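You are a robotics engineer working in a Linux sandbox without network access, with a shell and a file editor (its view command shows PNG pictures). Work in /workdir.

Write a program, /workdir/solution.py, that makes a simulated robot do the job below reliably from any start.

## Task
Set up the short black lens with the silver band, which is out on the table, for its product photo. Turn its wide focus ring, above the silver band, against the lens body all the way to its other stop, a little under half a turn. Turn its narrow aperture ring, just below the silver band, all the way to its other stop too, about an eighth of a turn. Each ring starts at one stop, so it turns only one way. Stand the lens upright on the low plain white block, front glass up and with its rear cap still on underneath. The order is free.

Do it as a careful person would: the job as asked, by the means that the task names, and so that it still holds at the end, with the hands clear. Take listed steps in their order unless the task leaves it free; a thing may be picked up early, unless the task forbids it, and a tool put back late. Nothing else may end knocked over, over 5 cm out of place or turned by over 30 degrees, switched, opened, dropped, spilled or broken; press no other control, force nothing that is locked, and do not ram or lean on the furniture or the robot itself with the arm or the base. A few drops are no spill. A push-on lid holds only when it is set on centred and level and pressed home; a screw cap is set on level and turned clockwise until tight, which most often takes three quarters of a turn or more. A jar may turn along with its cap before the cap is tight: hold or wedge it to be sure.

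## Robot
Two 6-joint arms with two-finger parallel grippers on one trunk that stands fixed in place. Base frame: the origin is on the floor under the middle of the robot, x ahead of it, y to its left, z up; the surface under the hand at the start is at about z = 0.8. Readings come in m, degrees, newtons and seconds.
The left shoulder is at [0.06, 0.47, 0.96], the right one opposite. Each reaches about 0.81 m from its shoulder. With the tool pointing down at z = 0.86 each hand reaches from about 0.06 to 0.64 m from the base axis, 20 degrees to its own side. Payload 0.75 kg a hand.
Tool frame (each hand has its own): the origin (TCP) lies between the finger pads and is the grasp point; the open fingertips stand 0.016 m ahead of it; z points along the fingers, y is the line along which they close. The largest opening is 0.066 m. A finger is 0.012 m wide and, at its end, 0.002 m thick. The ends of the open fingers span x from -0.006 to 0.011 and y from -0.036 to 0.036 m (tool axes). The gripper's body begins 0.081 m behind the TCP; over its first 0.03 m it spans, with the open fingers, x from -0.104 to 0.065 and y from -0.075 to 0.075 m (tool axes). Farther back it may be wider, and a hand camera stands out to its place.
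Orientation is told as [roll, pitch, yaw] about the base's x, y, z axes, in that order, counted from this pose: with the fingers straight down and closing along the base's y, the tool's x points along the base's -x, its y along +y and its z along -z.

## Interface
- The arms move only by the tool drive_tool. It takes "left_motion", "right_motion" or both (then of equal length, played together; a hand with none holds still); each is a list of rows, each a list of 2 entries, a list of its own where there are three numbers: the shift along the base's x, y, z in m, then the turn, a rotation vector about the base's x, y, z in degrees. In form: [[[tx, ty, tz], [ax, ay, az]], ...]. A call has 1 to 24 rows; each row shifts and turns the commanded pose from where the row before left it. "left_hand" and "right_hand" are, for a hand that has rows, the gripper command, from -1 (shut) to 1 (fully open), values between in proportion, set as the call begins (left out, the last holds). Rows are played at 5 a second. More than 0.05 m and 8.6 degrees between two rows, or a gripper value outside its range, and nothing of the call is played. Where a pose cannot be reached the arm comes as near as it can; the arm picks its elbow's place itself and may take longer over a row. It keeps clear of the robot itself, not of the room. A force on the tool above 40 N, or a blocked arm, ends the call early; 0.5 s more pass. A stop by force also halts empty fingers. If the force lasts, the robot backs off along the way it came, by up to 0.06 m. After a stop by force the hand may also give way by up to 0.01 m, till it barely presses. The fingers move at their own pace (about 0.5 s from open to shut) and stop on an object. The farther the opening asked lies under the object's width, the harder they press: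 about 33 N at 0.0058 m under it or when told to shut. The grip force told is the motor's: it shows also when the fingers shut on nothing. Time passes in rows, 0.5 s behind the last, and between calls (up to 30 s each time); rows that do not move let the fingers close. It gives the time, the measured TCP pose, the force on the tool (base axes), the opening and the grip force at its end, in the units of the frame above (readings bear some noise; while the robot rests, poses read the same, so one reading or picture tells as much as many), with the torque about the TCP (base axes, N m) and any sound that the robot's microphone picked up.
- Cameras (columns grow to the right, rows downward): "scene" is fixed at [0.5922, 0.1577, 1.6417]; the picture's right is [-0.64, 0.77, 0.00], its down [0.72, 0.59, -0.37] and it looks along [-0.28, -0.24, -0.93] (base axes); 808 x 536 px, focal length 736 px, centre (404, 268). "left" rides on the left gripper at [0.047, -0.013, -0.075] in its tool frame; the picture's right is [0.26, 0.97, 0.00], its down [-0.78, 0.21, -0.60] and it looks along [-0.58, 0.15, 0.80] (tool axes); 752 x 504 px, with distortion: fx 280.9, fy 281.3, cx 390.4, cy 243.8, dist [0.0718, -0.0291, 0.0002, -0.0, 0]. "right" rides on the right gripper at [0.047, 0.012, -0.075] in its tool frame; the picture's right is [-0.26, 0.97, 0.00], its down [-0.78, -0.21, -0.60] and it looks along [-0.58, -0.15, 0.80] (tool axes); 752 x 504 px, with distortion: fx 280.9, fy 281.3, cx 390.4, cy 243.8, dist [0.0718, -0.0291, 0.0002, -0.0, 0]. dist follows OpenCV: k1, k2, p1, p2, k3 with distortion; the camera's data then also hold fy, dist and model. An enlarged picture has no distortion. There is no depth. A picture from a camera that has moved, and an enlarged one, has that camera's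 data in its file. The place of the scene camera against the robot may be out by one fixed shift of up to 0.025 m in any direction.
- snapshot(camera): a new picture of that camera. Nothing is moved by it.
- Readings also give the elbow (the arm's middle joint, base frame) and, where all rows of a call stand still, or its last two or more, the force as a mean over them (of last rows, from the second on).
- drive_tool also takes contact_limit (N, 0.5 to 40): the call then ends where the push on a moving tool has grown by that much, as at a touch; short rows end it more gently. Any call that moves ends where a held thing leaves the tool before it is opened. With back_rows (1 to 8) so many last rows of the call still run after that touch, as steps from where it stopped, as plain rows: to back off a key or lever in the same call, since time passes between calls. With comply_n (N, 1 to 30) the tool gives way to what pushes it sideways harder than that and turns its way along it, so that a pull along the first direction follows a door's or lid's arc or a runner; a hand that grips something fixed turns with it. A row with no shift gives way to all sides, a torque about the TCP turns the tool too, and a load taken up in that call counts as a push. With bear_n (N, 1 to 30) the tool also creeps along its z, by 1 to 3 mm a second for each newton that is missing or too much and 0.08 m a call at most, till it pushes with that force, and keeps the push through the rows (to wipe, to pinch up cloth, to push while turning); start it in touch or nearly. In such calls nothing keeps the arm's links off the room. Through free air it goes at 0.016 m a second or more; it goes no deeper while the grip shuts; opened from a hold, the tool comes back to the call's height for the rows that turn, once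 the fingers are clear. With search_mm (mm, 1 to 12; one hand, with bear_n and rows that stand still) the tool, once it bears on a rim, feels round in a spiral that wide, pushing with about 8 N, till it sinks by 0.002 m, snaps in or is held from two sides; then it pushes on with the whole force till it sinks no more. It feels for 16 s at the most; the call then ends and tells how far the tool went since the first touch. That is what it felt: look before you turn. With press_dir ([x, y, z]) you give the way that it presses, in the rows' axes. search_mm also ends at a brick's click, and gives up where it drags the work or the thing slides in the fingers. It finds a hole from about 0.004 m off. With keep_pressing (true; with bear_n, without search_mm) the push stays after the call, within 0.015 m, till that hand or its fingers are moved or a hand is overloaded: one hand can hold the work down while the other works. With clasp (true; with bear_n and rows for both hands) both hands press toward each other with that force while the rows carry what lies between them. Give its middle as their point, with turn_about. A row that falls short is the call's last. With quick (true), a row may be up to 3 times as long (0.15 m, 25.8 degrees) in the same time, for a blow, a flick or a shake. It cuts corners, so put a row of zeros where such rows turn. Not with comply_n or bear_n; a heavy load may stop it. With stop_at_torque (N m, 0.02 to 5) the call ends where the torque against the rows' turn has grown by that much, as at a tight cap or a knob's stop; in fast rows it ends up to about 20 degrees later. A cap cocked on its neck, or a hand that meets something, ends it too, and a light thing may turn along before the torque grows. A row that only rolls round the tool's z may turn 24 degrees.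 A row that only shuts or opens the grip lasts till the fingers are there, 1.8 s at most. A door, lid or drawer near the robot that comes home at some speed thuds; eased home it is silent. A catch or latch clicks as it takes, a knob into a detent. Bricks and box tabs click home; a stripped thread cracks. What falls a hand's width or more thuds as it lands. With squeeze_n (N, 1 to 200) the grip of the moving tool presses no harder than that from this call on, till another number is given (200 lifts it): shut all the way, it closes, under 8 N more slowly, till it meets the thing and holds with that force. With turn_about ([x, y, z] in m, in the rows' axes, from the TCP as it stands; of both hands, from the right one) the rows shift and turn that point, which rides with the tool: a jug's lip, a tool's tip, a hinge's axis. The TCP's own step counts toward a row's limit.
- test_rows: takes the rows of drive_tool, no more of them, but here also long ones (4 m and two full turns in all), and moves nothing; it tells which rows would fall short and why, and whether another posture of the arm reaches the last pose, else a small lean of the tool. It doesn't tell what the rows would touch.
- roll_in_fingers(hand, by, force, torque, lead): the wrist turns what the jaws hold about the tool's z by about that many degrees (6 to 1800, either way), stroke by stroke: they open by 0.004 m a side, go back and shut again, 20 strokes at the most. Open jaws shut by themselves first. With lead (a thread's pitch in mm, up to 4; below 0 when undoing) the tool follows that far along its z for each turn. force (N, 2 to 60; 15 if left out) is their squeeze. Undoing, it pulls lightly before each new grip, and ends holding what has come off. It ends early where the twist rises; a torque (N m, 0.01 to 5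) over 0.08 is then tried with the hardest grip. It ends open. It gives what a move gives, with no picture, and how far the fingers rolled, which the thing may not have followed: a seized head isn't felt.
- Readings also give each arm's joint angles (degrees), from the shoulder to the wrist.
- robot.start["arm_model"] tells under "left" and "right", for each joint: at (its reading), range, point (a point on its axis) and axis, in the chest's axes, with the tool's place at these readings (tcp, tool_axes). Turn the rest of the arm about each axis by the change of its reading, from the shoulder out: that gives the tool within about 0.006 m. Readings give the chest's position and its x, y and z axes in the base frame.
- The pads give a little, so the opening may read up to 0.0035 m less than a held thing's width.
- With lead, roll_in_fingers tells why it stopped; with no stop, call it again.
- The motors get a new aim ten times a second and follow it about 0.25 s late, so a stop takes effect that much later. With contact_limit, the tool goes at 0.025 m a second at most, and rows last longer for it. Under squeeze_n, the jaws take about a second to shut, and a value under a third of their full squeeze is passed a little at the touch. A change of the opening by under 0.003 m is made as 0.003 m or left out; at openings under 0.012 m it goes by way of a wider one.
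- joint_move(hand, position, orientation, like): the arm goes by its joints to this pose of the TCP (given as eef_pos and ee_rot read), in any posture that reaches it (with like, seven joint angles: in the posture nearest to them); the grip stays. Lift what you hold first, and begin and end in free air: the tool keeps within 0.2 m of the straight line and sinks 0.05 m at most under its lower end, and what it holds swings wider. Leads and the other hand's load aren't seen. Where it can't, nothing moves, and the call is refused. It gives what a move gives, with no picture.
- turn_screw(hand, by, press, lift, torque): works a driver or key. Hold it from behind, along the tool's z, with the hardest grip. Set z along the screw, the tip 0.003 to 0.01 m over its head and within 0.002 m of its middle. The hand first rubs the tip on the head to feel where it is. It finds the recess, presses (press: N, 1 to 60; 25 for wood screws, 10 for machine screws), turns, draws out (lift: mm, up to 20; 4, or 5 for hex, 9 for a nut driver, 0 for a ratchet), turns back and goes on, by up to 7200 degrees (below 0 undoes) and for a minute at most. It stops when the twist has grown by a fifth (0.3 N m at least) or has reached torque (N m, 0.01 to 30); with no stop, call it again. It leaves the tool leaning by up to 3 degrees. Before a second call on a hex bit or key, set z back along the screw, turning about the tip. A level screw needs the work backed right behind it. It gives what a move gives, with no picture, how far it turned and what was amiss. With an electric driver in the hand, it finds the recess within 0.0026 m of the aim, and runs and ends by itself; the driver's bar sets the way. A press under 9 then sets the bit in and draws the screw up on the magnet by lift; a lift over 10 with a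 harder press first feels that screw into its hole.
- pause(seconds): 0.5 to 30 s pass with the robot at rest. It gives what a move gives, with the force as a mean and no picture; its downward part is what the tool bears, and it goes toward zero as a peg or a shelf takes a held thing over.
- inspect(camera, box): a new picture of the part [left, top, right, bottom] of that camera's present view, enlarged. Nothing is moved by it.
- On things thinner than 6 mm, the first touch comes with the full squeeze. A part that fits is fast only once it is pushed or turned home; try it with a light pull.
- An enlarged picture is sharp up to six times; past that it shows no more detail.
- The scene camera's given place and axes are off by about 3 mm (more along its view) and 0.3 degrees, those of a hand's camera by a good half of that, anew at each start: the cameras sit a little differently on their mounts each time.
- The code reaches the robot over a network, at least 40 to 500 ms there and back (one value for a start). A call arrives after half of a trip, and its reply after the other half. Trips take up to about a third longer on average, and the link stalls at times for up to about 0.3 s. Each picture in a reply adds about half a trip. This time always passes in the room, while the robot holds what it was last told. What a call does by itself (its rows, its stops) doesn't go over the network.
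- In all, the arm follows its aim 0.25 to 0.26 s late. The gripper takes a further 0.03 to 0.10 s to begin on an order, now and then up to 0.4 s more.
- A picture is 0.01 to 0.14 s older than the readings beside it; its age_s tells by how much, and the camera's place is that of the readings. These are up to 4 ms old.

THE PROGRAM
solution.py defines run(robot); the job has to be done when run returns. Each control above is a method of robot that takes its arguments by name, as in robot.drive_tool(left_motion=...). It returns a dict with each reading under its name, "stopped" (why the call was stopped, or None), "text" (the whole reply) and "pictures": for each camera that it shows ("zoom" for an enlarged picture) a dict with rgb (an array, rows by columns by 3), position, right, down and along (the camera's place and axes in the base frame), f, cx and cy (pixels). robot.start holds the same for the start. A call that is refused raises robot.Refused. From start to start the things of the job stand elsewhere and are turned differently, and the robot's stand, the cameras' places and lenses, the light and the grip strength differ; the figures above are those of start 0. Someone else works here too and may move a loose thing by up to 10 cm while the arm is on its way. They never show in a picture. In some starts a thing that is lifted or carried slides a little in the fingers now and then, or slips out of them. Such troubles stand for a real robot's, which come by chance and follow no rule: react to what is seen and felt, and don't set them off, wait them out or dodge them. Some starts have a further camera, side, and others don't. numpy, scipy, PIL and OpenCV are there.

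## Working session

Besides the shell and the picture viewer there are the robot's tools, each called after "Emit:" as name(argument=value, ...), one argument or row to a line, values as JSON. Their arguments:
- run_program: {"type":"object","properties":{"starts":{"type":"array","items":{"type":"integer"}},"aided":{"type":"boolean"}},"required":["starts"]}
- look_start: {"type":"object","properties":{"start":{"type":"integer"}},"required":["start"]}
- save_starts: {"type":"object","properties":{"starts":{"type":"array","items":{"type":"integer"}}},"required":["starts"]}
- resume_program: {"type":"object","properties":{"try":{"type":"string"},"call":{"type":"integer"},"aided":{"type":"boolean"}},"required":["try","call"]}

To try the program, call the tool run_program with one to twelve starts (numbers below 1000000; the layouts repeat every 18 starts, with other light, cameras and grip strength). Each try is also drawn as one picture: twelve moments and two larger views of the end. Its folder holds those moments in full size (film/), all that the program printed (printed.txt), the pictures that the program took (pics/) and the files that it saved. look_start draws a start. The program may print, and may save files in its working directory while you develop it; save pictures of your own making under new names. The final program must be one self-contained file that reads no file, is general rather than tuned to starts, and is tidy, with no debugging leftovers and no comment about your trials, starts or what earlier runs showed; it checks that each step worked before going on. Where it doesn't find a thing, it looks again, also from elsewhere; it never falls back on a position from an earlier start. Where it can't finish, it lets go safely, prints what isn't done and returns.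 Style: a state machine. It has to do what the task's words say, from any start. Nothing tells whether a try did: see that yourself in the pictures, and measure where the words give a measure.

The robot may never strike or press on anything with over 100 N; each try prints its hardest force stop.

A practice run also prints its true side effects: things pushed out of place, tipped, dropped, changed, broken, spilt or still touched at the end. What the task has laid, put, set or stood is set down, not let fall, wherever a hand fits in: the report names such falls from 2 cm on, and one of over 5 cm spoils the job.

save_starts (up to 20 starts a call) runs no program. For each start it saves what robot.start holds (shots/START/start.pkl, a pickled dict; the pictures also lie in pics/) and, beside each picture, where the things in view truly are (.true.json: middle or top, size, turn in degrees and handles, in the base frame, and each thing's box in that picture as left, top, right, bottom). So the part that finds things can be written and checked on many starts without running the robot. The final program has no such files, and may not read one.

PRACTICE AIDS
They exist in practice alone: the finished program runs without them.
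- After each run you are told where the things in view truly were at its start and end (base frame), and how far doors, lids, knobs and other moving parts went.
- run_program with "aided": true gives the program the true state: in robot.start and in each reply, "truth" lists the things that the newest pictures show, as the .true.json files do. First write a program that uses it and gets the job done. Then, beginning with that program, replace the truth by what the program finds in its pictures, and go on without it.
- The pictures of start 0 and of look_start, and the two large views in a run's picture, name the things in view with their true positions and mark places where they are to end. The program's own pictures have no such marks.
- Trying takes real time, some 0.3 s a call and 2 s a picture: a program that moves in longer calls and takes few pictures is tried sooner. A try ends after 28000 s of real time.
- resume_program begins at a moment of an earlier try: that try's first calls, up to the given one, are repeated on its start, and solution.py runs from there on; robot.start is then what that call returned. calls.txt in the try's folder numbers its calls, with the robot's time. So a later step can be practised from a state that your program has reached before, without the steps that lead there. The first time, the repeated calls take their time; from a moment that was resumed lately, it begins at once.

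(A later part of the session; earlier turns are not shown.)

Emit:
run_program(
  starts=[0,3,7,12],
)

```text
start 0: the program ran to its end; ended at 237 s after 86 calls; force stops 0; side effects: none; picture: runs/006_start0/film.png
truly, at the start (base frame, m): focus ring middle [0.49, 0.09, 0.857], turned to 0.0 degrees (shut 0.0, open 150.0); fixed telephoto aperture ring middle [0.49, 0.09, 0.818], turned to 0.0 degrees (shut 0.0, open 45.0); rear lens cap middle [0.49, 0.09, 0.806], turned -90.0 degrees; low display block middle [0.509, -0.076, 0.82], turned -120.0 degrees; fixed telephoto lens middle [0.49, 0.09, 0.848], turned -90.0 degrees; zip pull middle [0.662, 0.32, 0.86], turned -169.0 degrees
truly, at the end (base frame, m): focus ring middle [0.49, 0.09, 0.857], turned to 0.0 degrees (shut 0.0, open 150.0); fixed telephoto aperture ring middle [0.49, 0.09, 0.818], turned to 0.0 degrees (shut 0.0, open 45.0); rear lens cap middle [0.49, 0.09, 0.806], turned -90.0 degrees; low display block middle [0.509, -0.076, 0.82], turned -120.0 degrees; fixed telephoto lens middle [0.49, 0.09, 0.848], turned -90.0 degrees; zip pull middle [0.662, 0.32, 0.86], turned -169.0 degrees; fifty-five millimetre lens cap middle [0.65, -0.42, 0.802], turned -90.0 degrees; zip pull middle [0.791, 0.293, 1.031], turned -84.0 degrees; zip pull middle [0.74, 0.26, 0.849], turned -91.0 degrees; memory card middle [0.786, -0.273, 0.801], turned -100.0 degrees
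truly, parts that move: focus ring turns from 0 (shut) to 150 (open) degrees: 0 at the start, 0 to 0 on the way, 0 at the end; fixed telephoto aperture ring turns from 0 (shut) to 45 (open) degrees: 0 at the start, 0 to 0 on the way, 0 at the end; copy button slides from 0 (shut) to 2 (open) mm: -0 at the start, -0 to -0 on the way, -0 at the end
jm left t 1.5 p [0.3559, 0.1721, 0.9999] lag [ 0.19  0.26 -0.31 -0.01  0.49  0.56] F [1.6, -2.1, 6.9] T [0.3, 0.27, 0.03] w 0.066 0.1 q [45.2 12.7 85.   0.  82.8 15.5]  
jm left t 39.9 p [0.4347, 0.0979, 0.9926] lag [-0.14  0.17  1.12 -0.11 -0.33  0.16] F [-21.6, 20.9, -10.0] T [-0.2, -0.41, 0.05] w 0.066 0.1 q [44.9 38.6 44.7 -0.1 97.7 15.1]  
jm left t 78.2 p [0.4991, 0.0327, 0.9751] lag [-0.13  2.17  0.13  0.12  0.42 -0.01] F [17.0, -18.4, 4.9] T [0.23, 0.34, 0.02] w 0.066 0.0 q [47.7 38.1 53.2 -9.8 63.  20.1]  
jm left t 116.7 p [0.4109, 0.2664, 1.0666] lag [ 0.19  2.   -0.08 -0.1  -0.4   0.25] F [15.0, -9.2, 4.2] T [-0.08, -0.4, 0.02] w 0.066 0.1 q [30.2  3.2 85.2 -0.1 83.1  0.2]  
jm right t 120.3 p [0.5499, -0.2901, 1.0002] lag [ 0.05  2.07 -0.12 -0.48  0.55  0.82] F [12.1, 6.2, -4.3] T [-0.02, 0.35, -0.07] w 0.066 0.0 q [ 20.    8.4 122.8  -0.5 -26.7   0.8]  
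jm right t 158.4 p [0.6408, -0.2606, 1.0102] lag [-0.02  0.33  0.88  1.73 -0.25 -1.59] F [-12.7, -6.2, 0.2] T [0.03, -0.31, 0.04] w 0.066 0.1 q [ 20.   21.7  98.6   1.7 -14.3  -1.6]  
jm right t 197.0 p [0.7343, -0.2229, 1.0079] lag [ 0.14  0.35  0.82 -0.46  0.1   0.4 ] F [-19.2, -6.6, -0.5] T [0.05, -0.25, 0.02] w 0.066 0.1 q [20.1 40.2 66.5 -1.3 -0.4  1.2]  
jm right t 236.3 p [0.4382, -0.3317, 1.0699] lag [-0.03  1.33 -0.21 -0.75  0.74  0.7 ] F [10.2, 5.2, 0.4] T [-0.06, 0.32, -0.03] w 0.066 0.0 q [ 20.  -21.  141.1  -0.8 -18.2   0.7]

start 3: the program ran to its end; ended at 222 s after 86 calls; force stops 0; side effects: none; picture: runs/006_start3/film.png
truly, at the start (base frame, m): focus ring middle [0.44, 0.09, 0.857], turned to 0.0 degrees (shut 0.0, open 150.0); fixed telephoto aperture ring middle [0.44, 0.09, 0.818], turned to 0.0 degrees (shut 0.0, open 45.0); rear lens cap middle [0.44, 0.09, 0.806], turned -90.0 degrees; low display block middle [0.47, -0.073, 0.82], turned -96.0 degrees; fixed telephoto lens middle [0.44, 0.09, 0.848], turned -90.0 degrees; zip pull middle [0.612, 0.32, 0.86], turned -169.0 degrees
truly, at the end (base frame, m): focus ring middle [0.44, 0.09, 0.857], turned to 0.0 degrees (shut 0.0, open 150.0); fixed telephoto aperture ring middle [0.44, 0.09, 0.818], turned to 0.0 degrees (shut 0.0, open 45.0); rear lens cap middle [0.44, 0.09, 0.806], turned -90.0 degrees; low display block middle [0.47, -0.073, 0.82], turned -96.0 degrees; fixed telephoto lens middle [0.44, 0.09, 0.848], turned -90.0 degrees; zip pull middle [0.612, 0.32, 0.86], turned -169.0 degrees; fifty-five millimetre lens cap middle [0.6, -0.42, 0.802], turned -90.0 degrees; zip pull middle [0.741, 0.294, 1.031], turned -84.0 degrees; zip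 pull middle [0.69, 0.26, 0.849], turned -91.0 degrees; memory card middle [0.736, -0.273, 0.801], turned -100.0 degrees; zip pull middle [0.816, 0.341, 1.005], turned -70.0 degrees; camera bag middle [0.735, 0.519, 0.938]; camera battery middle [0.756, -0.176, 0.806], turned -82.0 degrees; padded bag liner middle [0.72, 0.486, 0.901], turned -90.0 degrees
truly, parts that move: focus ring turns from 0 (shut) to 150 (open) degrees: 0 at the start, 0 to 0 on the way, 0 at the end; fixed telephoto aperture ring turns from 0 (shut) to 45 (open) degrees: 0 at the start, 0 to 0 on the way, 0 at the end
jm left t 1.4 p [0.3555, 0.1721, 0.9999] lag [ 0.23  0.2  -0.27 -0.01  0.48  0.37] F [1.3, -2.8, 7.3] T [0.19, 0.23, 0.02] w 0.066 0.1 q [45.2 12.7 85.   0.  82.8 15.3]  
jm left t 37.3 p [0.435, 0.0977, 0.9928] lag [-0.2   0.5   0.56 -0.01  0.17 -0.04] F [-19.5, 19.6, -10.0] T [-0.12, -0.3, 0.05] w 0.066 0.1 q [44.8 38.9 44.2  0.  98.2 14.9]  
jm left t 73.3 p [0.499, 0.0326, 0.9756] lag [-0.15  2.32 -0.28  0.31  0.72 -0.1 ] F [17.0, -17.3, 4.0] T [0.16, 0.31, 0.02] w 0.066 0.1 q [47.7 38.3 52.8 -9.6 63.3 20. ]  
jm left t 109.5 p [0.4107, 0.2662, 1.0673] lag [ 0.21  2.06 -0.3  -0.1  -0.2  -0.03] F [13.8, -9.2, 4.8] T [-0.08, -0.35, 0.01] w 0.066 0.0 q [30.2  3.3 85.  -0.1 83.3 -0.1]  
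jm right t 113.0 p [0.5498, -0.2899, 1.0012] lag [ 0.14  2.   -0.1  -0.31  0.42  0.75] F [14.1, 5.5, -4.3] T [-0.03, 0.35, -0.05] w 0.066 0.0 q [ 20.1   8.4 122.8  -0.3 -26.8   0.7]  
jm right t 148.7 p [0.6388, -0.2576, 1.0102] lag [ 0.1   0.17  1.13 -1.02 -0.19  0.66] F [-14.3, -4.5, -0.1] T [0.16, -0.25, -0.03] w 0.066 0.0 q [ 20.1  21.6  98.8  -1.  -14.2   0.6]  
jm right t 184.7 p [0.7335, -0.2224, 1.0072] lag [ 0.19  0.27  1.2   1.48 -0.17 -1.65] F [-21.0, -6.9, -1.4] T [0.07, -0.32, 0.02] w 0.066 0.1 q [20.2 40.2 66.8  1.9 -0.6 -2.1]  
jm right t 221.5 p [0.4389, -0.3329, 1.0705] lag [-0.04  1.28 -0.26  0.58  0.83 -0.45] F [12.4, 3.1, 0.8] T [-0.15, 0.34, 0.02] w 0.066 0.0 q [ 20.  -21.1 141.1   0.6 -18.1  -0.5]

start 7: the program ran to its end; ended at 209 s after 86 calls; force stops 0; side effects: none; picture: runs/006_start7/film.png
truly, at the start (base frame, m): focus ring middle [0.54, 0.04, 0.857], turned to 0.0 degrees (shut 0.0, open 150.0); fixed telephoto aperture ring middle [0.54, 0.04, 0.818], turned to 0.0 degrees (shut 0.0, open 45.0); rear lens cap middle [0.54, 0.04, 0.806], turned -90.0 degrees; low display block middle [0.573, -0.118, 0.82], turned 5.0 degrees; fixed telephoto lens middle [0.54, 0.04, 0.848], turned -90.0 degrees; zip pull middle [0.712, 0.27, 0.86], turned -169.0 degrees
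truly, at the end (base frame, m): focus ring middle [0.54, 0.04, 0.857], turned to 0.0 degrees (shut 0.0, open 150.0); fixed telephoto aperture ring middle [0.54, 0.04, 0.818], turned to 0.0 degrees (shut 0.0, open 45.0); rear lens cap middle [0.54, 0.04, 0.806], turned -90.0 degrees; low display block middle [0.573, -0.118, 0.82], turned 5.0 degrees; fixed telephoto lens middle [0.54, 0.04, 0.848], turned -90.0 degrees; zip pull middle [0.712, 0.27, 0.86], turned -169.0 degrees; fifty-five millimetre lens cap middle [0.7, -0.47, 0.802], turned -90.0 degrees; card door middle [0.744, 0.447, 0.936], turned to -0.0 degrees (shut 0.0, open 120.0); zip pull middle [0.841, 0.244, 1.031], turned -84.0 degrees; reflex camera middle [0.767, 0.455, 0.873], turned -140.0 degrees; zip pull middle [0.79, 0.21, 0.849], turned -91.0 degrees
truly, parts that move: focus ring turns from 0 (shut) to 150 (open) degrees: 0 at the start, 0 to 0 on the way, 0 at the end; fixed telephoto aperture ring turns from 0 (shut) to 45 (open) degrees: 0 at the start, 0 to 0 on the way, 0 at the end; card door turns from 0 (shut) to 120 (open) degrees: -0 at the start, -0 to -0 on the way, -0 at the end; left divider tab turns from -70 (shut) to 70 (open) degrees: -1.3 at the start, -1.3 to -1.3 on the way, -1.3 at the end
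jm left t 1.4 p [0.3572, 0.1707, 0.9835] lag [ 0.2   2.59 -0.48 -0.01  0.5   0.42] F [14.6, -15.9, 2.8] T [0.22, 0.29, 0.03] w 0.066 0.1 q [45.2 15.  84.8  0.  82.8 15.4]  
jm left t 35.4 p [0.4342, 0.0971, 0.9926] lag [-0.14  0.53  0.44  0.09  0.21 -0.27] F [-21.5, 22.2, -10.2] T [-0.37, -0.14, -0.03] w 0.066 0.1 q [44.9 38.9 44.1  0.1 98.2 14.7]  
jm left t 69.5 p [0.4989, 0.032, 0.9677] lag [-0.09  3.14 -0.58  0.22  0.94 -0.15] F [20.2, -21.1, 3.2] T [0.17, 0.31, 0.03] w 0.066 0.1 q [47.7 39.1 52.5 -9.7 63.5 20. ]  
jm left t 103.5 p [0.4114, 0.2666, 1.0664] lag [ 0.17  2.07 -0.12 -0.3  -0.39  0.12] F [15.4, -9.0, 5.5] T [-0.1, -0.4, 0.04] w 0.066 0.0 q [30.2  3.3 85.2 -0.3 83.1  0.1]  
jm right t 106.9 p [0.5502, -0.2908, 0.9996] lag [ 0.19  2.06 -0.23  0.69  1.06 -0.54] F [14.6, 6.9, -5.6] T [-0.1, 0.47, -0.03] w 0.066 0.2 q [ 20.2   8.4 122.7   0.7 -26.2  -0.6]  
jm right t 140.7 p [0.6385, -0.2575, 1.0111] lag [ 0.15  0.09  1.1  -0.11 -0.33  0.25] F [-16.1, -4.0, -0.7] T [0.19, -0.34, -0.1] w 0.066 0.1 q [ 20.2  21.5  98.8  -0.1 -14.4   0.2]  
jm right t 174.6 p [0.7356, -0.2264, 1.0078] lag [-0.16  0.37  1.    2.19 -0.27 -2.34] F [-21.4, -7.5, -0.8] T [0.06, -0.41, 0.01] w 0.066 0.0 q [19.8 40.2 66.7  2.2 -0.8 -2.4]  
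jm right t 209.3 p [0.4385, -0.3316, 1.0688] lag [-0.01  1.58 -0.08 -0.73  0.32  0.57] F [13.1, 4.9, 1.3] T [-0.25, 0.37, 0.06] w 0.066 0.0 q [ 20.  -20.8 141.3  -0.7 -18.6   0.5]

start 12: the program ran to its end; ended at 217 s after 86 calls; force stops 0; side effects: none; picture: runs/006_start12/film.png
truly, at the start (base frame, m): focus ring middle [0.44, 0.09, 0.857], turned to 0.0 degrees (shut 0.0, open 150.0); fixed telephoto aperture ring middle [0.44, 0.09, 0.818], turned to 0.0 degrees (shut 0.0, open 45.0); rear lens cap middle [0.44, 0.09, 0.806], turned -90.0 degrees; low display block middle [0.485, -0.04, 0.82], turned 57.0 degrees; fixed telephoto lens middle [0.44, 0.09, 0.848], turned -90.0 degrees; zip pull middle [0.612, 0.32, 0.86], turned -169.0 degrees
truly, at the end (base frame, m): focus ring middle [0.44, 0.09, 0.857], turned to 0.0 degrees (shut 0.0, open 150.0); fixed telephoto aperture ring middle [0.44, 0.09, 0.818], turned to 0.0 degrees (shut 0.0, open 45.0); rear lens cap middle [0.44, 0.09, 0.806], turned -90.0 degrees; low display block middle [0.485, -0.04, 0.82], turned 57.0 degrees; fixed telephoto lens middle [0.44, 0.09, 0.848], turned -90.0 degrees; zip pull middle [0.612, 0.32, 0.86], turned -169.0 degrees; fifty-five millimetre lens cap middle [0.6, -0.42, 0.802], turned -90.0 degrees; zip pull middle [0.741, 0.294, 1.031], turned -84.0 degrees; zip pull middle [0.69, 0.26, 0.849], turned -91.0 degrees; memory card middle [0.736, -0.273, 0.801], turned -100.0 degrees; zip pull middle [0.816, 0.341, 1.005], turned -70.0 degrees; camera bag middle [0.735, 0.519, 0.938]; camera battery middle [0.756, -0.176, 0.806], turned -82.0 degrees; padded bag liner middle [0.72, 0.486, 0.901], turned -90.0 degrees
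truly, parts that move: focus ring turns from 0 (shut) to 150 (open) degrees: 0 at the start, 0 to 0 on the way, 0 at the end; fixed telephoto aperture ring turns from 0 (shut) to 45 (open) degrees: 0 at the start, 0 to 0 on the way, 0 at the end
jm left t 1.3 p [0.3557, 0.1727, 1.0002] lag [ 0.16  0.08 -0.09 -0.01  0.35  0.25] F [0.2, -0.3, 6.5] T [0.27, 0.27, 0.04] w 0.0661 0.0 q [45.2 12.5 85.2  0.  82.7 15.2]  
jm left t 36.7 p [0.4343, 0.0975, 0.9937] lag [-0.21  0.35  0.6   0.19  0.13 -0.05] F [-19.7, 20.0, -8.4] T [-0.3, -0.19, -0.07] w 0.0661 0.1 q [44.8 38.8 44.2  0.2 98.2 14.9]  
jm left t 71.9 p [0.4984, 0.033, 0.9668] lag [-0.04  3.18 -0.42  0.01  1.18 -0.01] F [11.3, -11.8, -0.5] T [0.25, 0.34, 0.06] w 0.0661 0.1 q [47.8 39.1 52.6 -9.9 63.8 20.1]  
jm left t 107.2 p [0.4111, 0.267, 1.0664] lag [ 0.1   2.05 -0.1  -0.1  -0.44  0.24] F [14.9, -8.5, 4.1] T [-0.08, -0.41, 0.05] w 0.0661 0.1 q [30.1  3.3 85.2 -0.1 83.1  0.2]  
jm right t 110.6 p [0.5504, -0.2899, 0.9998] lag [ 0.21  2.19 -0.22  0.3   0.49 -0.25] F [14.9, 6.5, -5.7] T [-0.17, 0.33, -0.03] w 0.0661 0.0 q [ 20.2   8.5 122.7   0.3 -26.7  -0.3]  
jm right t 145.9 p [0.6399, -0.2609, 1.0111] lag [-0.25  0.07  1.03 -0.8  -0.01  0.75] F [-16.3, -6.5, -0.6] T [0.12, -0.24, -0.02] w 0.0661 0.1 q [ 19.8  21.5  98.7  -0.8 -14.    0.7]  
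jm right t 181.1 p [0.7346, -0.2262, 1.0081] lag [-0.14  0.17  1.34 -1.94 -0.37  1.89] F [-22.8, -9.8, -0.6] T [0.18, -0.28, -0.03] w 0.0661 0.0 q [19.9 40.1 67.  -2.1 -0.8  2. ]  
jm right t 217.2 p [0.4393, -0.3327, 1.0692] lag [ 0.01  1.48 -0.3   0.5   0.78 -0.55] F [13.7, 4.4, -0.1] T [-0.17, 0.3, 0.03] w 0.0661 0.1 q [ 20.  -20.9 141.    0.5 -18.1  -0.6]
```

```bash
cd /workdir; ls; ls dev runs; wc -l dev/*.py; cat dev/base.py
```

```text
dev
pics
runs
shots
solution.py
start0
dev:
base.py
e1.py
e2.py
e3.py
e4.py
e5.py
hl.py
j1.py
k1.py
m1.py
m2.py
t1.py
t2.py
t3.py
vis.py

runs:
002_start0
003_start0
004_start0
005_start3
006_start0
006_start12
006_start3
006_start7
   52 dev/base.py
   22 dev/e1.py
   31 dev/e2.py
   24 dev/e3.py
   40 dev/e4.py
   17 dev/e5.py
   76 dev/hl.py
   16 dev/j1.py
   14 dev/k1.py
   23 dev/m1.py
   24 dev/m2.py
   14 dev/t1.py
   14 dev/t2.py
   36 dev/t3.py
  103 dev/vis.py
  506 total
import numpy as np, pickle, time, cv2
from scipy.spatial.transform import Rotation as Rot
R0=np.diag([-1.,1.,-1.])
def rot_of(rpy): return Rot.from_euler('xyz',rpy,degrees=True).as_matrix()@R0
def rpy_of(R): return Rot.from_matrix(R@R0.T).as_euler('xyz',degrees=True)
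def rv(v): return Rot.from_rotvec(np.radians(v)).as_matrix()
def aim(az,pitch,roll=0):
    """tool pointing along azimuth az, pitch deg below level"""
    return rv([0,0,az])@rv([0,pitch-90,0])@R0@rv([0,0,roll])
SH={'left':np.array([.06,.47,.96]),'right':np.array([.06,-.47,.96])}
def pose(r,h): return np.array(r[h+'_eef_pos']),rot_of(r[h+'_ee_rot'])
LOG=[]
class Bot:
    def __init__(s,robot):
        s.robot=robot; s.r=robot.start; s.cmd={h:pose(s.r,h) for h in SH}; LOG.append(('start',{},robot.start))
    def call(s,name,**k):
        r=getattr(s.robot,name)(**k); LOG.append((name,k,r))
        if 'left_eef_pos' in r: s.r=r
        return r
    def show(s,h,tag=''):
        r=s.r;p,R=pose(r,h);cp,cR=s.cmd[h]
        print(tag,h,'t',r['time'],'p',p,'err',np.round((p-cp)*1e3,1),np.round(Rot.from_matrix(R@cR.T).as_rotvec(degrees=True),1),'F',r[h+'_force'],'T',r[h+'_ft_torque'],'w',r[h+'_width'],r[h+'_grasp_force'],'q',r[h+'_joint angles'],r['stopped'])
    def go(s,h,p,R,step=.03,ang=7,hold=0,**k):
        cp,cR=s.cmd[h];d=np.array(p)-cp;w=Rot.from_matrix(R@cR.T).as_rotvec(degrees=True)
        n=max(1,int(np.ceil(max(np.linalg.norm(d)/step,np.linalg.norm(w)/ang))))
        rows=[[(d/n).tolist(),(w/n).tolist()]]*n+[[[0,0,0],[0,0,0]]]*hold
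        for i in range(0,len(rows),24): r=s.call('drive_tool',**{h+'_motion':rows[i:i+24]},**k)
        s.cmd[h]=(np.array(p),R); s.show(h); return r
def dump(): pickle.dump(LOG,open('log.pkl','wb'))
from scipy.optimize import least_squares
class Kin:
    def __init__(s,start,h):
        m=start['arm_model'][h]; c=np.array(start['chest position'])
        s.at=np.array(m['at']); s.pt=np.array(m['point'])+c; s.ax=np.array(m['axis']); s.rng=np.array(m['range'])
        s.p=np.array(m['tcp'])+c; s.R=np.array(m['tool_axes']).T; s.h=h
    def fk(s,q):
        p,R=s.p,s.R
        for j in range(6,-1,-1):
            Q=rv(s.ax[j]*(q[j]-s.at[j])); p=s.pt[j]+Q@(p-s.pt[j]); R=Q@R
        return p,R
    def ik(s,p,R,q0):
        I=[0,1,3,4,5,6]
        def full(x): q=np.zeros(7); q[I]=x; return q
        def res(x):
            a,B=s.fk(full(x)); return np.r_[(a-p)*1e3,Rot.from_matrix(B@R.T).as_rotvec(degrees=True)*3]
        o=least_squares(res,np.array(q0,float)[I],bounds=(s.rng[I,0],s.rng[I,1]))
        return full(o.x),np.linalg.norm(o.fun)
def azim(h,p): d=np.array(p)-SH[h]; return np.degrees(np.arctan2(d[1],d[0]))
def unit(az): return np.array([np.cos(np.radians(az)),np.sin(np.radians(az)),0])
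def jm(b,h,p,R,like):
    r=b.call('joint_move',hand=h,position=list(map(float,p)),orientation=rpy_of(R).tolist(),like=list(map(float,like)))
    b.cmd[h]=(np.array(p),R); b.show(h,'jm'); return r
```

```bash
cd /workdir; cat dev/vis.py; cat dev/hl.py
```

```text
from scipy.ndimage import map_coordinates
# (bottom, top, radius, bright)
LENS=np.array([(0.000,.0118,.0292,0),(.0118,.0156,.0289,1),(.0156,.0214,.0316,0),(.0214,.0270,.0309,0),(.0270,.0344,.0322,1),(.0344,.0375,.0318,0),(.0375,.0443,.0329,0),(.0443,.0701,.0333,0),(.0701,.0715,.0320,0),(.0715,.0890,.0300,0)])
class Cam:
    def __init__(s,P):
        s.C=np.array(P['position'],float);A=np.array([P['right'],P['down'],P['along']],float)
        u,_,v=np.linalg.svd(A);s.A=u@v
        s.f=np.array([P['f'],P.get('fy',P['f'])]);s.c=np.array([P['cx'],P['cy']])-.5
        s.k=np.array(P.get('dist',np.zeros(5)),float);s.rgb=P['rgb']
        s.gray=np.log(s.rgb.astype(np.float32).mean(2)+12)
    def project(s,X):
        Y=(X-s.C)@s.A.T;z=np.maximum(Y[...,2],1e-3);x=Y[...,0]/z;y=Y[...,1]/z;r=np.minimum(x*x+y*y,3.)
        k=s.k;g=1+r*(k[0]+r*(k[1]+r*k[4]))
        return np.stack([x*g+2*k[2]*x*y+k[3]*(r+2*x*x),y*g+k[2]*(r+2*y*y)+2*k[3]*x*y],-1)*s.f+s.c
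    def rays(s,uv):
        K=np.array([[s.f[0],0,s.c[0]],[0,s.f[1],s.c[1]],[0,0,1]])
        n=cv2.undistortPoints(np.asarray(uv,float).reshape(-1,1,2),K,s.k).reshape(-1,2)
        d=np.c_[n,np.ones(len(n))]@s.A;return d/np.linalg.norm(d,axis=1)[:,None]
def frame_of(axis):
    w=np.cross([0,0,1],axis);n=np.linalg.norm(w)
    return np.eye(3) if n<1e-9 else Rot.from_rotvec(w/n*np.arctan2(n,axis[2])).as_matrix()
def cast(c,d):
    """first hit of rays from c along d (lens frame): distance, brightness"""
    a=(d[:,:2]**2).sum(1)[:,None];b=(d[:,:2]@c[:2])[:,None];disc=b*b-a*(c[:2]@c[:2]-LENS[:,2]**2)
    q=np.sqrt(np.maximum(disc,0));dz=np.where(abs(d[:,2])<1e-9,1e-9,d[:,2])[:,None]
    t0=(LENS[:,0]-c[2])/dz;t1=(LENS[:,1]-c[2])/dz
    tin=np.maximum((-b-q)/a,np.minimum(t0,t1));tout=np.minimum((-b+q)/a,np.maximum(t0,t1))
    tin=np.where((disc>0)&(tin<tout)&(tin>0),tin,np.inf);i=tin.argmin(1);t=tin.min(1)
    return t,np.where(np.isfinite(t),LENS[i,3],2)
def lens_edges(cam,foot,axis):
    R=frame_of(axis);c=R.T@(cam.C-foot);a=np.arctan2(c[1],c[0]);X=[];T=[]
    t=a+np.linspace(0,2*np.pi,72,endpoint=False);e=np.c_[np.cos(t),np.sin(t),0*t]
    for z0,z1,r,_ in LENS:
        for z in (z0,z1): X.append(e*r+[0,0,z]);T.append(np.cross([0,0,1],e))
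        if np.hypot(c[0],c[1])>r:
            h=np.arccos(r/np.hypot(c[0],c[1]));zs=np.arange(z0+.001,z1-.0005,.0015)
            for g in (a-h,a+h): X.append(np.c_[r*np.cos(g)+0*zs,r*np.sin(g)+0*zs,zs]);T.append(np.tile([0,0,1.],(len(zs),1)))
    X=np.vstack(X);T=np.vstack(T);d=X-c;D=np.linalg.norm(d,axis=1);d/=D[:,None]
    side=np.cross(d,T);side/=np.linalg.norm(side,axis=1)[:,None]+1e-12
    ta,la=cast(c,d+side*(.0002/D)[:,None]);tb,lb=cast(c,d-side*(.0002/D)[:,None])
    _,la2=cast(c,d+side*(.0012/D)[:,None]);_,lb2=cast(c,d-side*(.0012/D)[:,None])
    ok=((la==0)!=(lb==0))&(np.maximum(ta,tb)>D-.002)&(la==la2)&(lb==lb2)
    X=X[ok];side=side[ok]*np.where(la[ok]>0,1,-1)[:,None];inner=np.maximum(la,lb)[ok]==1
    W=foot+X@R.T;uv=cam.project(W);tg=cam.project(W+T[ok]@R.T*1e-4)-uv;n=np.c_[-tg[:,1],tg[:,0]];n/=np.linalg.norm(n,axis=1)[:,None]+1e-12
    n*=np.sign(((cam.project(W+side@R.T*1e-4)-uv)*n).sum(1))[:,None]
    return X,uv,n,inner
def sample(img,uv): return map_coordinates(img,[uv[...,1],uv[...,0]],order=1,mode='nearest')
def fit_lens(cam,foot,axis,mask=None,widths=(14,9,6,4,3,3),tilt_sd=5.):
    foot=np.array(foot,float);axis=np.array(axis,float);axis0=axis.copy();H,Wd=cam.gray.shape
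    g=cv2.GaussianBlur(cam.gray,(0,0),.8)
    for w in widths:
        X,uv,n,inner=lens_edges(cam,foot,axis);R=frame_of(axis)
        ok=(uv>2).all(1)&(uv[:,0]<Wd-3)&(uv[:,1]<H-3)
        if mask is not None: ok&=sample(mask,uv)<.5
        X,uv,n,inner=X[ok],uv[ok],n[ok],inner[ok]
        s=np.arange(-w,w+.1,.5);Pp=uv[:,None]+n[:,None]*s[None,:,None]
        G=sample(g,Pp+n[:,None])-sample(g,Pp-n[:,None])
        i=(G*np.exp(-.5*(s/w)**2)).argmax(1);j=np.clip(i,1,len(s)-2);r=np.arange(len(j))
        a,b,c=G[r,j-1],G[r,j],G[r,j+1];off=s[j]+.25*np.clip((a-c)/np.minimum(a-2*b+c,-1e-6),-2,2)
        wt=np.clip((b-.08)/.2,0,1)*(i==j);tgt=uv+n*off[:,None];mid=np.array([0,0,.045])
        def unpack(x):
            Q=rv(R@[x[3],x[4],0])@R;return foot+R@mid+x[:3]*1e-3-Q@mid,Q
        def res(x):
            f,Q=unpack(x);return np.r_[((cam.project(f+X@Q.T)-tgt)*n).sum(1)*wt,np.degrees(Q[:,2]-axis0)/tilt_sd]
        o=least_squares(res,np.zeros(5),loss='cauchy',f_scale=max(.5,w/6),max_nfev=15)
        foot,Q=unpack(o.x);axis=Q[:,2]
    e=((cam.project(foot+X@Q.T)-tgt)*n).sum(1);good=(wt>.3)&(abs(e)<1.2)
    return foot,axis,dict(n=len(X),good=good.mean(),rms=np.sqrt((e[good]**2).mean()),uv=uv,ok=good,X=X,e=e,inner=inner)
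def draw(cam,info,name,extra=None,scale=2):
    im=cv2.resize((255*(cam.rgb/255.)**.6).astype('uint8'),None,fx=scale,fy=scale,interpolation=cv2.INTER_CUBIC)
    if info is not None:
        for p,o in zip(info['uv'],info['ok']): cv2.circle(im,tuple(np.round((p+.5)*scale-.5).astype(int).tolist()),1,(0,255,0) if o else (255,0,0),-1)
    if extra is not None:
        for p in extra: cv2.circle(im,tuple(np.round((p+.5)*scale-.5).astype(int).tolist()),2,(255,255,0),-1)
    if name: cv2.imwrite(name,im[...,::-1])
    return im
MOUNT={h:(np.array([.047,-.0125*s,-.0755]),np.array([[.256*s,.9667,0],[-.7758,.2055*s,-.5967],[-.5768,.1526*s,.8025]])) for h,s in(('left',1),('right',-1))}
FING=np.array([[-.0149,.0363,-.0237],[-.0020,.0332,.0163],[.0079,.0336,.0174],[.0148,.0437,-.0126]])
def finger_points():
    X=[];T=[];Cn=[]
    for sg in(1,-1):
        F=FING*[1,sg,1]
        for a,b,t in zip(F[:-1],F[1:],(np.linspace(.05,.93,14),np.linspace(.2,.8,6),np.linspace(.07,.95,12))):
            X.append(a+(b-a)*t[:,None]);T.append(np.tile(b-a,(len(t),1)));Cn.append(np.tile([0.002,.036*sg,-.005],(len(t),1)))
    return np.vstack(X),np.vstack(T),np.vstack(Cn)
def tool_cam(P,h,shift=np.zeros(3)):
    P=dict(P);P['position']=MOUNT[h][0]-shift;P['right'],P['down'],P['along']=MOUNT[h][1];return Cam(P)
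def calibrate(P,h):
    cam=tool_cam(P,h);X,T,Cn=finger_points();o=np.zeros(3);im=cv2.GaussianBlur(cam.rgb.astype('float32').mean(2),(0,0),.8)
    for w in(16,10,5,3):
        uv=cam.project(X+o);tg=cam.project(X+o+T*.01)-uv;n=np.c_[-tg[:,1],tg[:,0]];n/=np.linalg.norm(n,axis=1)[:,None]
        n*=np.sign(((uv-cam.project(Cn+o))*n).sum(1))[:,None]
        s=np.arange(-w,w+.1,.25);Pp=uv[:,None]+n[:,None]*s[None,:,None]
        G=sample(im,Pp+n[:,None])-sample(im,Pp-n[:,None]);t=uv+n*s[G.argmax(1)][:,None];wt=G.max(1)>15
        r=least_squares(lambda x:((cam.project(X+x*1e-3)-t)*n).sum(1)*wt,o*1e3,loss='cauchy',f_scale=w/8);o=r.x*1e-3
    print('calib',h,o*1e3,np.median(abs(r.fun)));return o
def finger_mask(cam,width=.066):
    m=np.zeros(cam.gray.shape,np.uint8)
    for sg in(1,-1):
        F=np.array([[-.0330,.0406,-.080],[-.0020,.0332,.0163],[.0079,.0336,.0174],[.0225,.0550,-.046],[.02,.07,-.06],[-.03,.07,-.08]])-[0,(.066-width)/2,0]
        F=F*[1,sg,1];t=np.linspace(0,1,12)[:,None]
        cv2.fillPoly(m,[np.round(cam.project(np.vstack([a+(b-a)*t for a,b in zip(F,np.roll(F,-1,0))]))).astype(np.int32)],1)
    return cv2.dilate(m,np.ones((7,7),np.uint8)).astype(np.float32)
np.set_printoptions(precision=4,suppress=True,linewidth=190)
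def tr(r):
    T={t['name']:t for t in r.get('truth',[])};o=''
    for n,k in(('fixed telephoto lens','L'),('rear lens cap','cap')):
        if n in T:o+=f" {k}{T[n]['centre']} y{T[n]['yaw']} t{T[n]['tilt']}"
    for n,k in(('focus ring','foc'),('fixed telephoto aperture ring','ap')):
        if n in T:o+=f" {k} {T[n]['now']}"
    return o
def fast_ik(k,p,R,q):
    q=np.array(q,float)
    for it in range(40):
        a,B=k.p,k.R;pt=k.pt.copy();ax=k.ax.copy()
        for j in range(6,-1,-1):
            Q=rv(k.ax[j]*(q[j]-k.at[j]));a=k.pt[j]+Q@(a-k.pt[j]);B=Q@B;pt[j+1:]=k.pt[j]+(pt[j+1:]-k.pt[j])@Q.T;ax[j+1:]=ax[j+1:]@Q.T
        e=np.r_[p-a,.2*Rot.from_matrix(R@B.T).as_rotvec()]
        if np.linalg.norm(e)<2e-6:break
        J=np.c_[np.cross(ax,a-pt),.2*ax].T;d=J.T@np.linalg.solve(J@J.T+1e-6*np.eye(6),e)
        q+=np.degrees(d*min(1,.3/abs(d).max()))
    return q,np.linalg.norm(e)
class Bot2(Bot):
    def __init__(s,robot,cal=None):
        super().__init__(robot);s.cal=cal or {h:calibrate(robot.start['pictures'][h],h) for h in SH};s.n=0;s.K={h:Kin(robot.start,h) for h in SH}
        s.lag={h:np.array([[.18,-.18],[2.3,-.15],[0,0],[.9,-.25],[.3,-.3],[.6,-.3],[.4,-.4]]) for h in SH}
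    def q(s,h):
        q=np.array(s.r[h+'_joint angles']);f=fast_ik(s.K[h],*pose(s.r,h),q)[0]
        return q+np.clip(f-q,-.05,.05)*[1,1,0,1,0,0,0]
    def qc(s,h): return fast_ik(s.K[h],*s.cmd[h],s.r[h+'_joint angles'])[0]
    def show(s,h,tag=''):
        r=s.r;print(tag,h,'t',r['time'],'p',r[h+'_eef_pos'],'lag',np.round(np.delete(s.q(h)-s.qc(h),2),2),'F',r[h+'_force'],'T',r[h+'_ft_torque'],'w',r[h+'_width'],r[h+'_grasp_force'],'q',np.delete(r[h+'_joint angles'],2),r['stopped'] or '', [l for l in r['text'].split('\n') if l.split(':')[0] not in r] or '')
    def look(s,h,foot,axis,**k):
        r=s.call('snapshot',camera=h);P=r['pictures'][h];c0=Cam(P);cam=tool_cam(P,h,s.cal[h])
        R=c0.A.T@cam.A;p=c0.C-R@MOUNT[h][0]
        f,a,info=fit_lens(cam,R.T@(foot-p),R.T@axis,finger_mask(cam,s.r[h+'_width']),**k)
        s.n+=1;draw(cam,info,f'fit{s.n:02d}.jpg')
        print('look',s.n,h,'foot',p+R@f,'tilt',np.round(np.degrees(R@a)[:2],1),'in tool',np.round(f*1e3,1),np.round(a,3),'good',info['n'],round(info['good'],2),tr(r))
        s.tool=(f,a);return p+R@f,R@a
    def play(s,h,Q,**k):
        rows=[];cp,cR=s.cmd[h]
        for q in Q:
            p,R=s.K[h].fk(q);w=Rot.from_matrix(R@cR.T).as_rotvec(degrees=True)
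            n=int(max(np.linalg.norm(p-cp)/.049,np.linalg.norm(w)/8.5))+1
            rows+=[[((p-cp)/n).tolist(),(w/n).tolist()]]*n;cp,cR=p,R
        for i in range(0,len(rows),24): r=s.call('drive_tool',**{h+'_motion':rows[i:i+24]},**k)
        s.cmd[h]=(cp,cR);return r
    def move(s,h,p,R,step=.015,ang=6,learn=True,**k):
        K=s.K[h];q=s.q(h);a,B=K.fk(q);lag=q-s.qc(h);w=Rot.from_matrix(R@B.T).as_rotvec(degrees=True)
        n=int(max(np.linalg.norm(p-a)/step,np.linalg.norm(w)/ang))+1;Q=[];q0=q.copy()
        for i in range(1,n+1):
            q2,e=fast_ik(K,a+(p-a)*i/n,rv(w*i/n)@B,q);assert e<1e-3,'reach'
            d=q2-q;eps=np.array([.04,.04,1,.06,.15,.12,.15])/n
            lag=np.where(d>eps,s.lag[h][:,1],np.where(d<-eps,s.lag[h][:,0],lag+d));q=q2;Q.append(q-lag)
        r=s.play(h,Q+Q[-1:],**k)
        if learn:
            qm=s.q(h);got=qm-Q[-1]
            for j in range(7):
                if abs(d[j])>eps[j]:
                    i=int(d[j]>0);moved=(qm[j]-q0[j])*np.sign(d[j])>.15 or n>2
                    s.lag[h][j,i]+=(got[j]-s.lag[h][j,i])*(.8 if moved else .6)
        return r
    def settle(s,h,p,R,tol=.0008,n=5,**k):
        E=[]
        for i in range(n):
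            s.move(h,p,R,**k);a,B=pose(s.r,h);e=a-p;w=Rot.from_matrix(B@R.T).as_rotvec(degrees=True);E.append(np.round(e*1e3,1).tolist())
            if np.linalg.norm(e)<tol and np.linalg.norm(w)<.6:break
        print('settle',h,E,np.round(w,1));s.show(h,'  ')
    def grip(s,h,v,**k):
        r=s.call('drive_tool',**{h+'_motion':[[[0,0,0],[0,0,0]]]*6,h+'_hand':v},**k);s.show(h,'grip');return r
    def roll(s,h,by):
        qc=s.qc(h);n=int(abs(by)/5)+1
        s.play(h,[qc+np.eye(7)[6]*by*i/n for i in range(1,n+1)]+[qc+np.eye(7)[6]*by]*2)
def side_pose(foot,axis,az,pitch,z,back):
    Q=frame_of(axis);R=Q@aim(az,pitch)
    return foot+axis*z-R@np.array([.0027,0,.011])-Q@unit(az)*back,R
def top_pose(foot,axis,yaw,ztip):
    R=frame_of(axis)@aim(yaw,90)
    return foot+axis*ztip-R@np.array([.001,0,.016]),R
```

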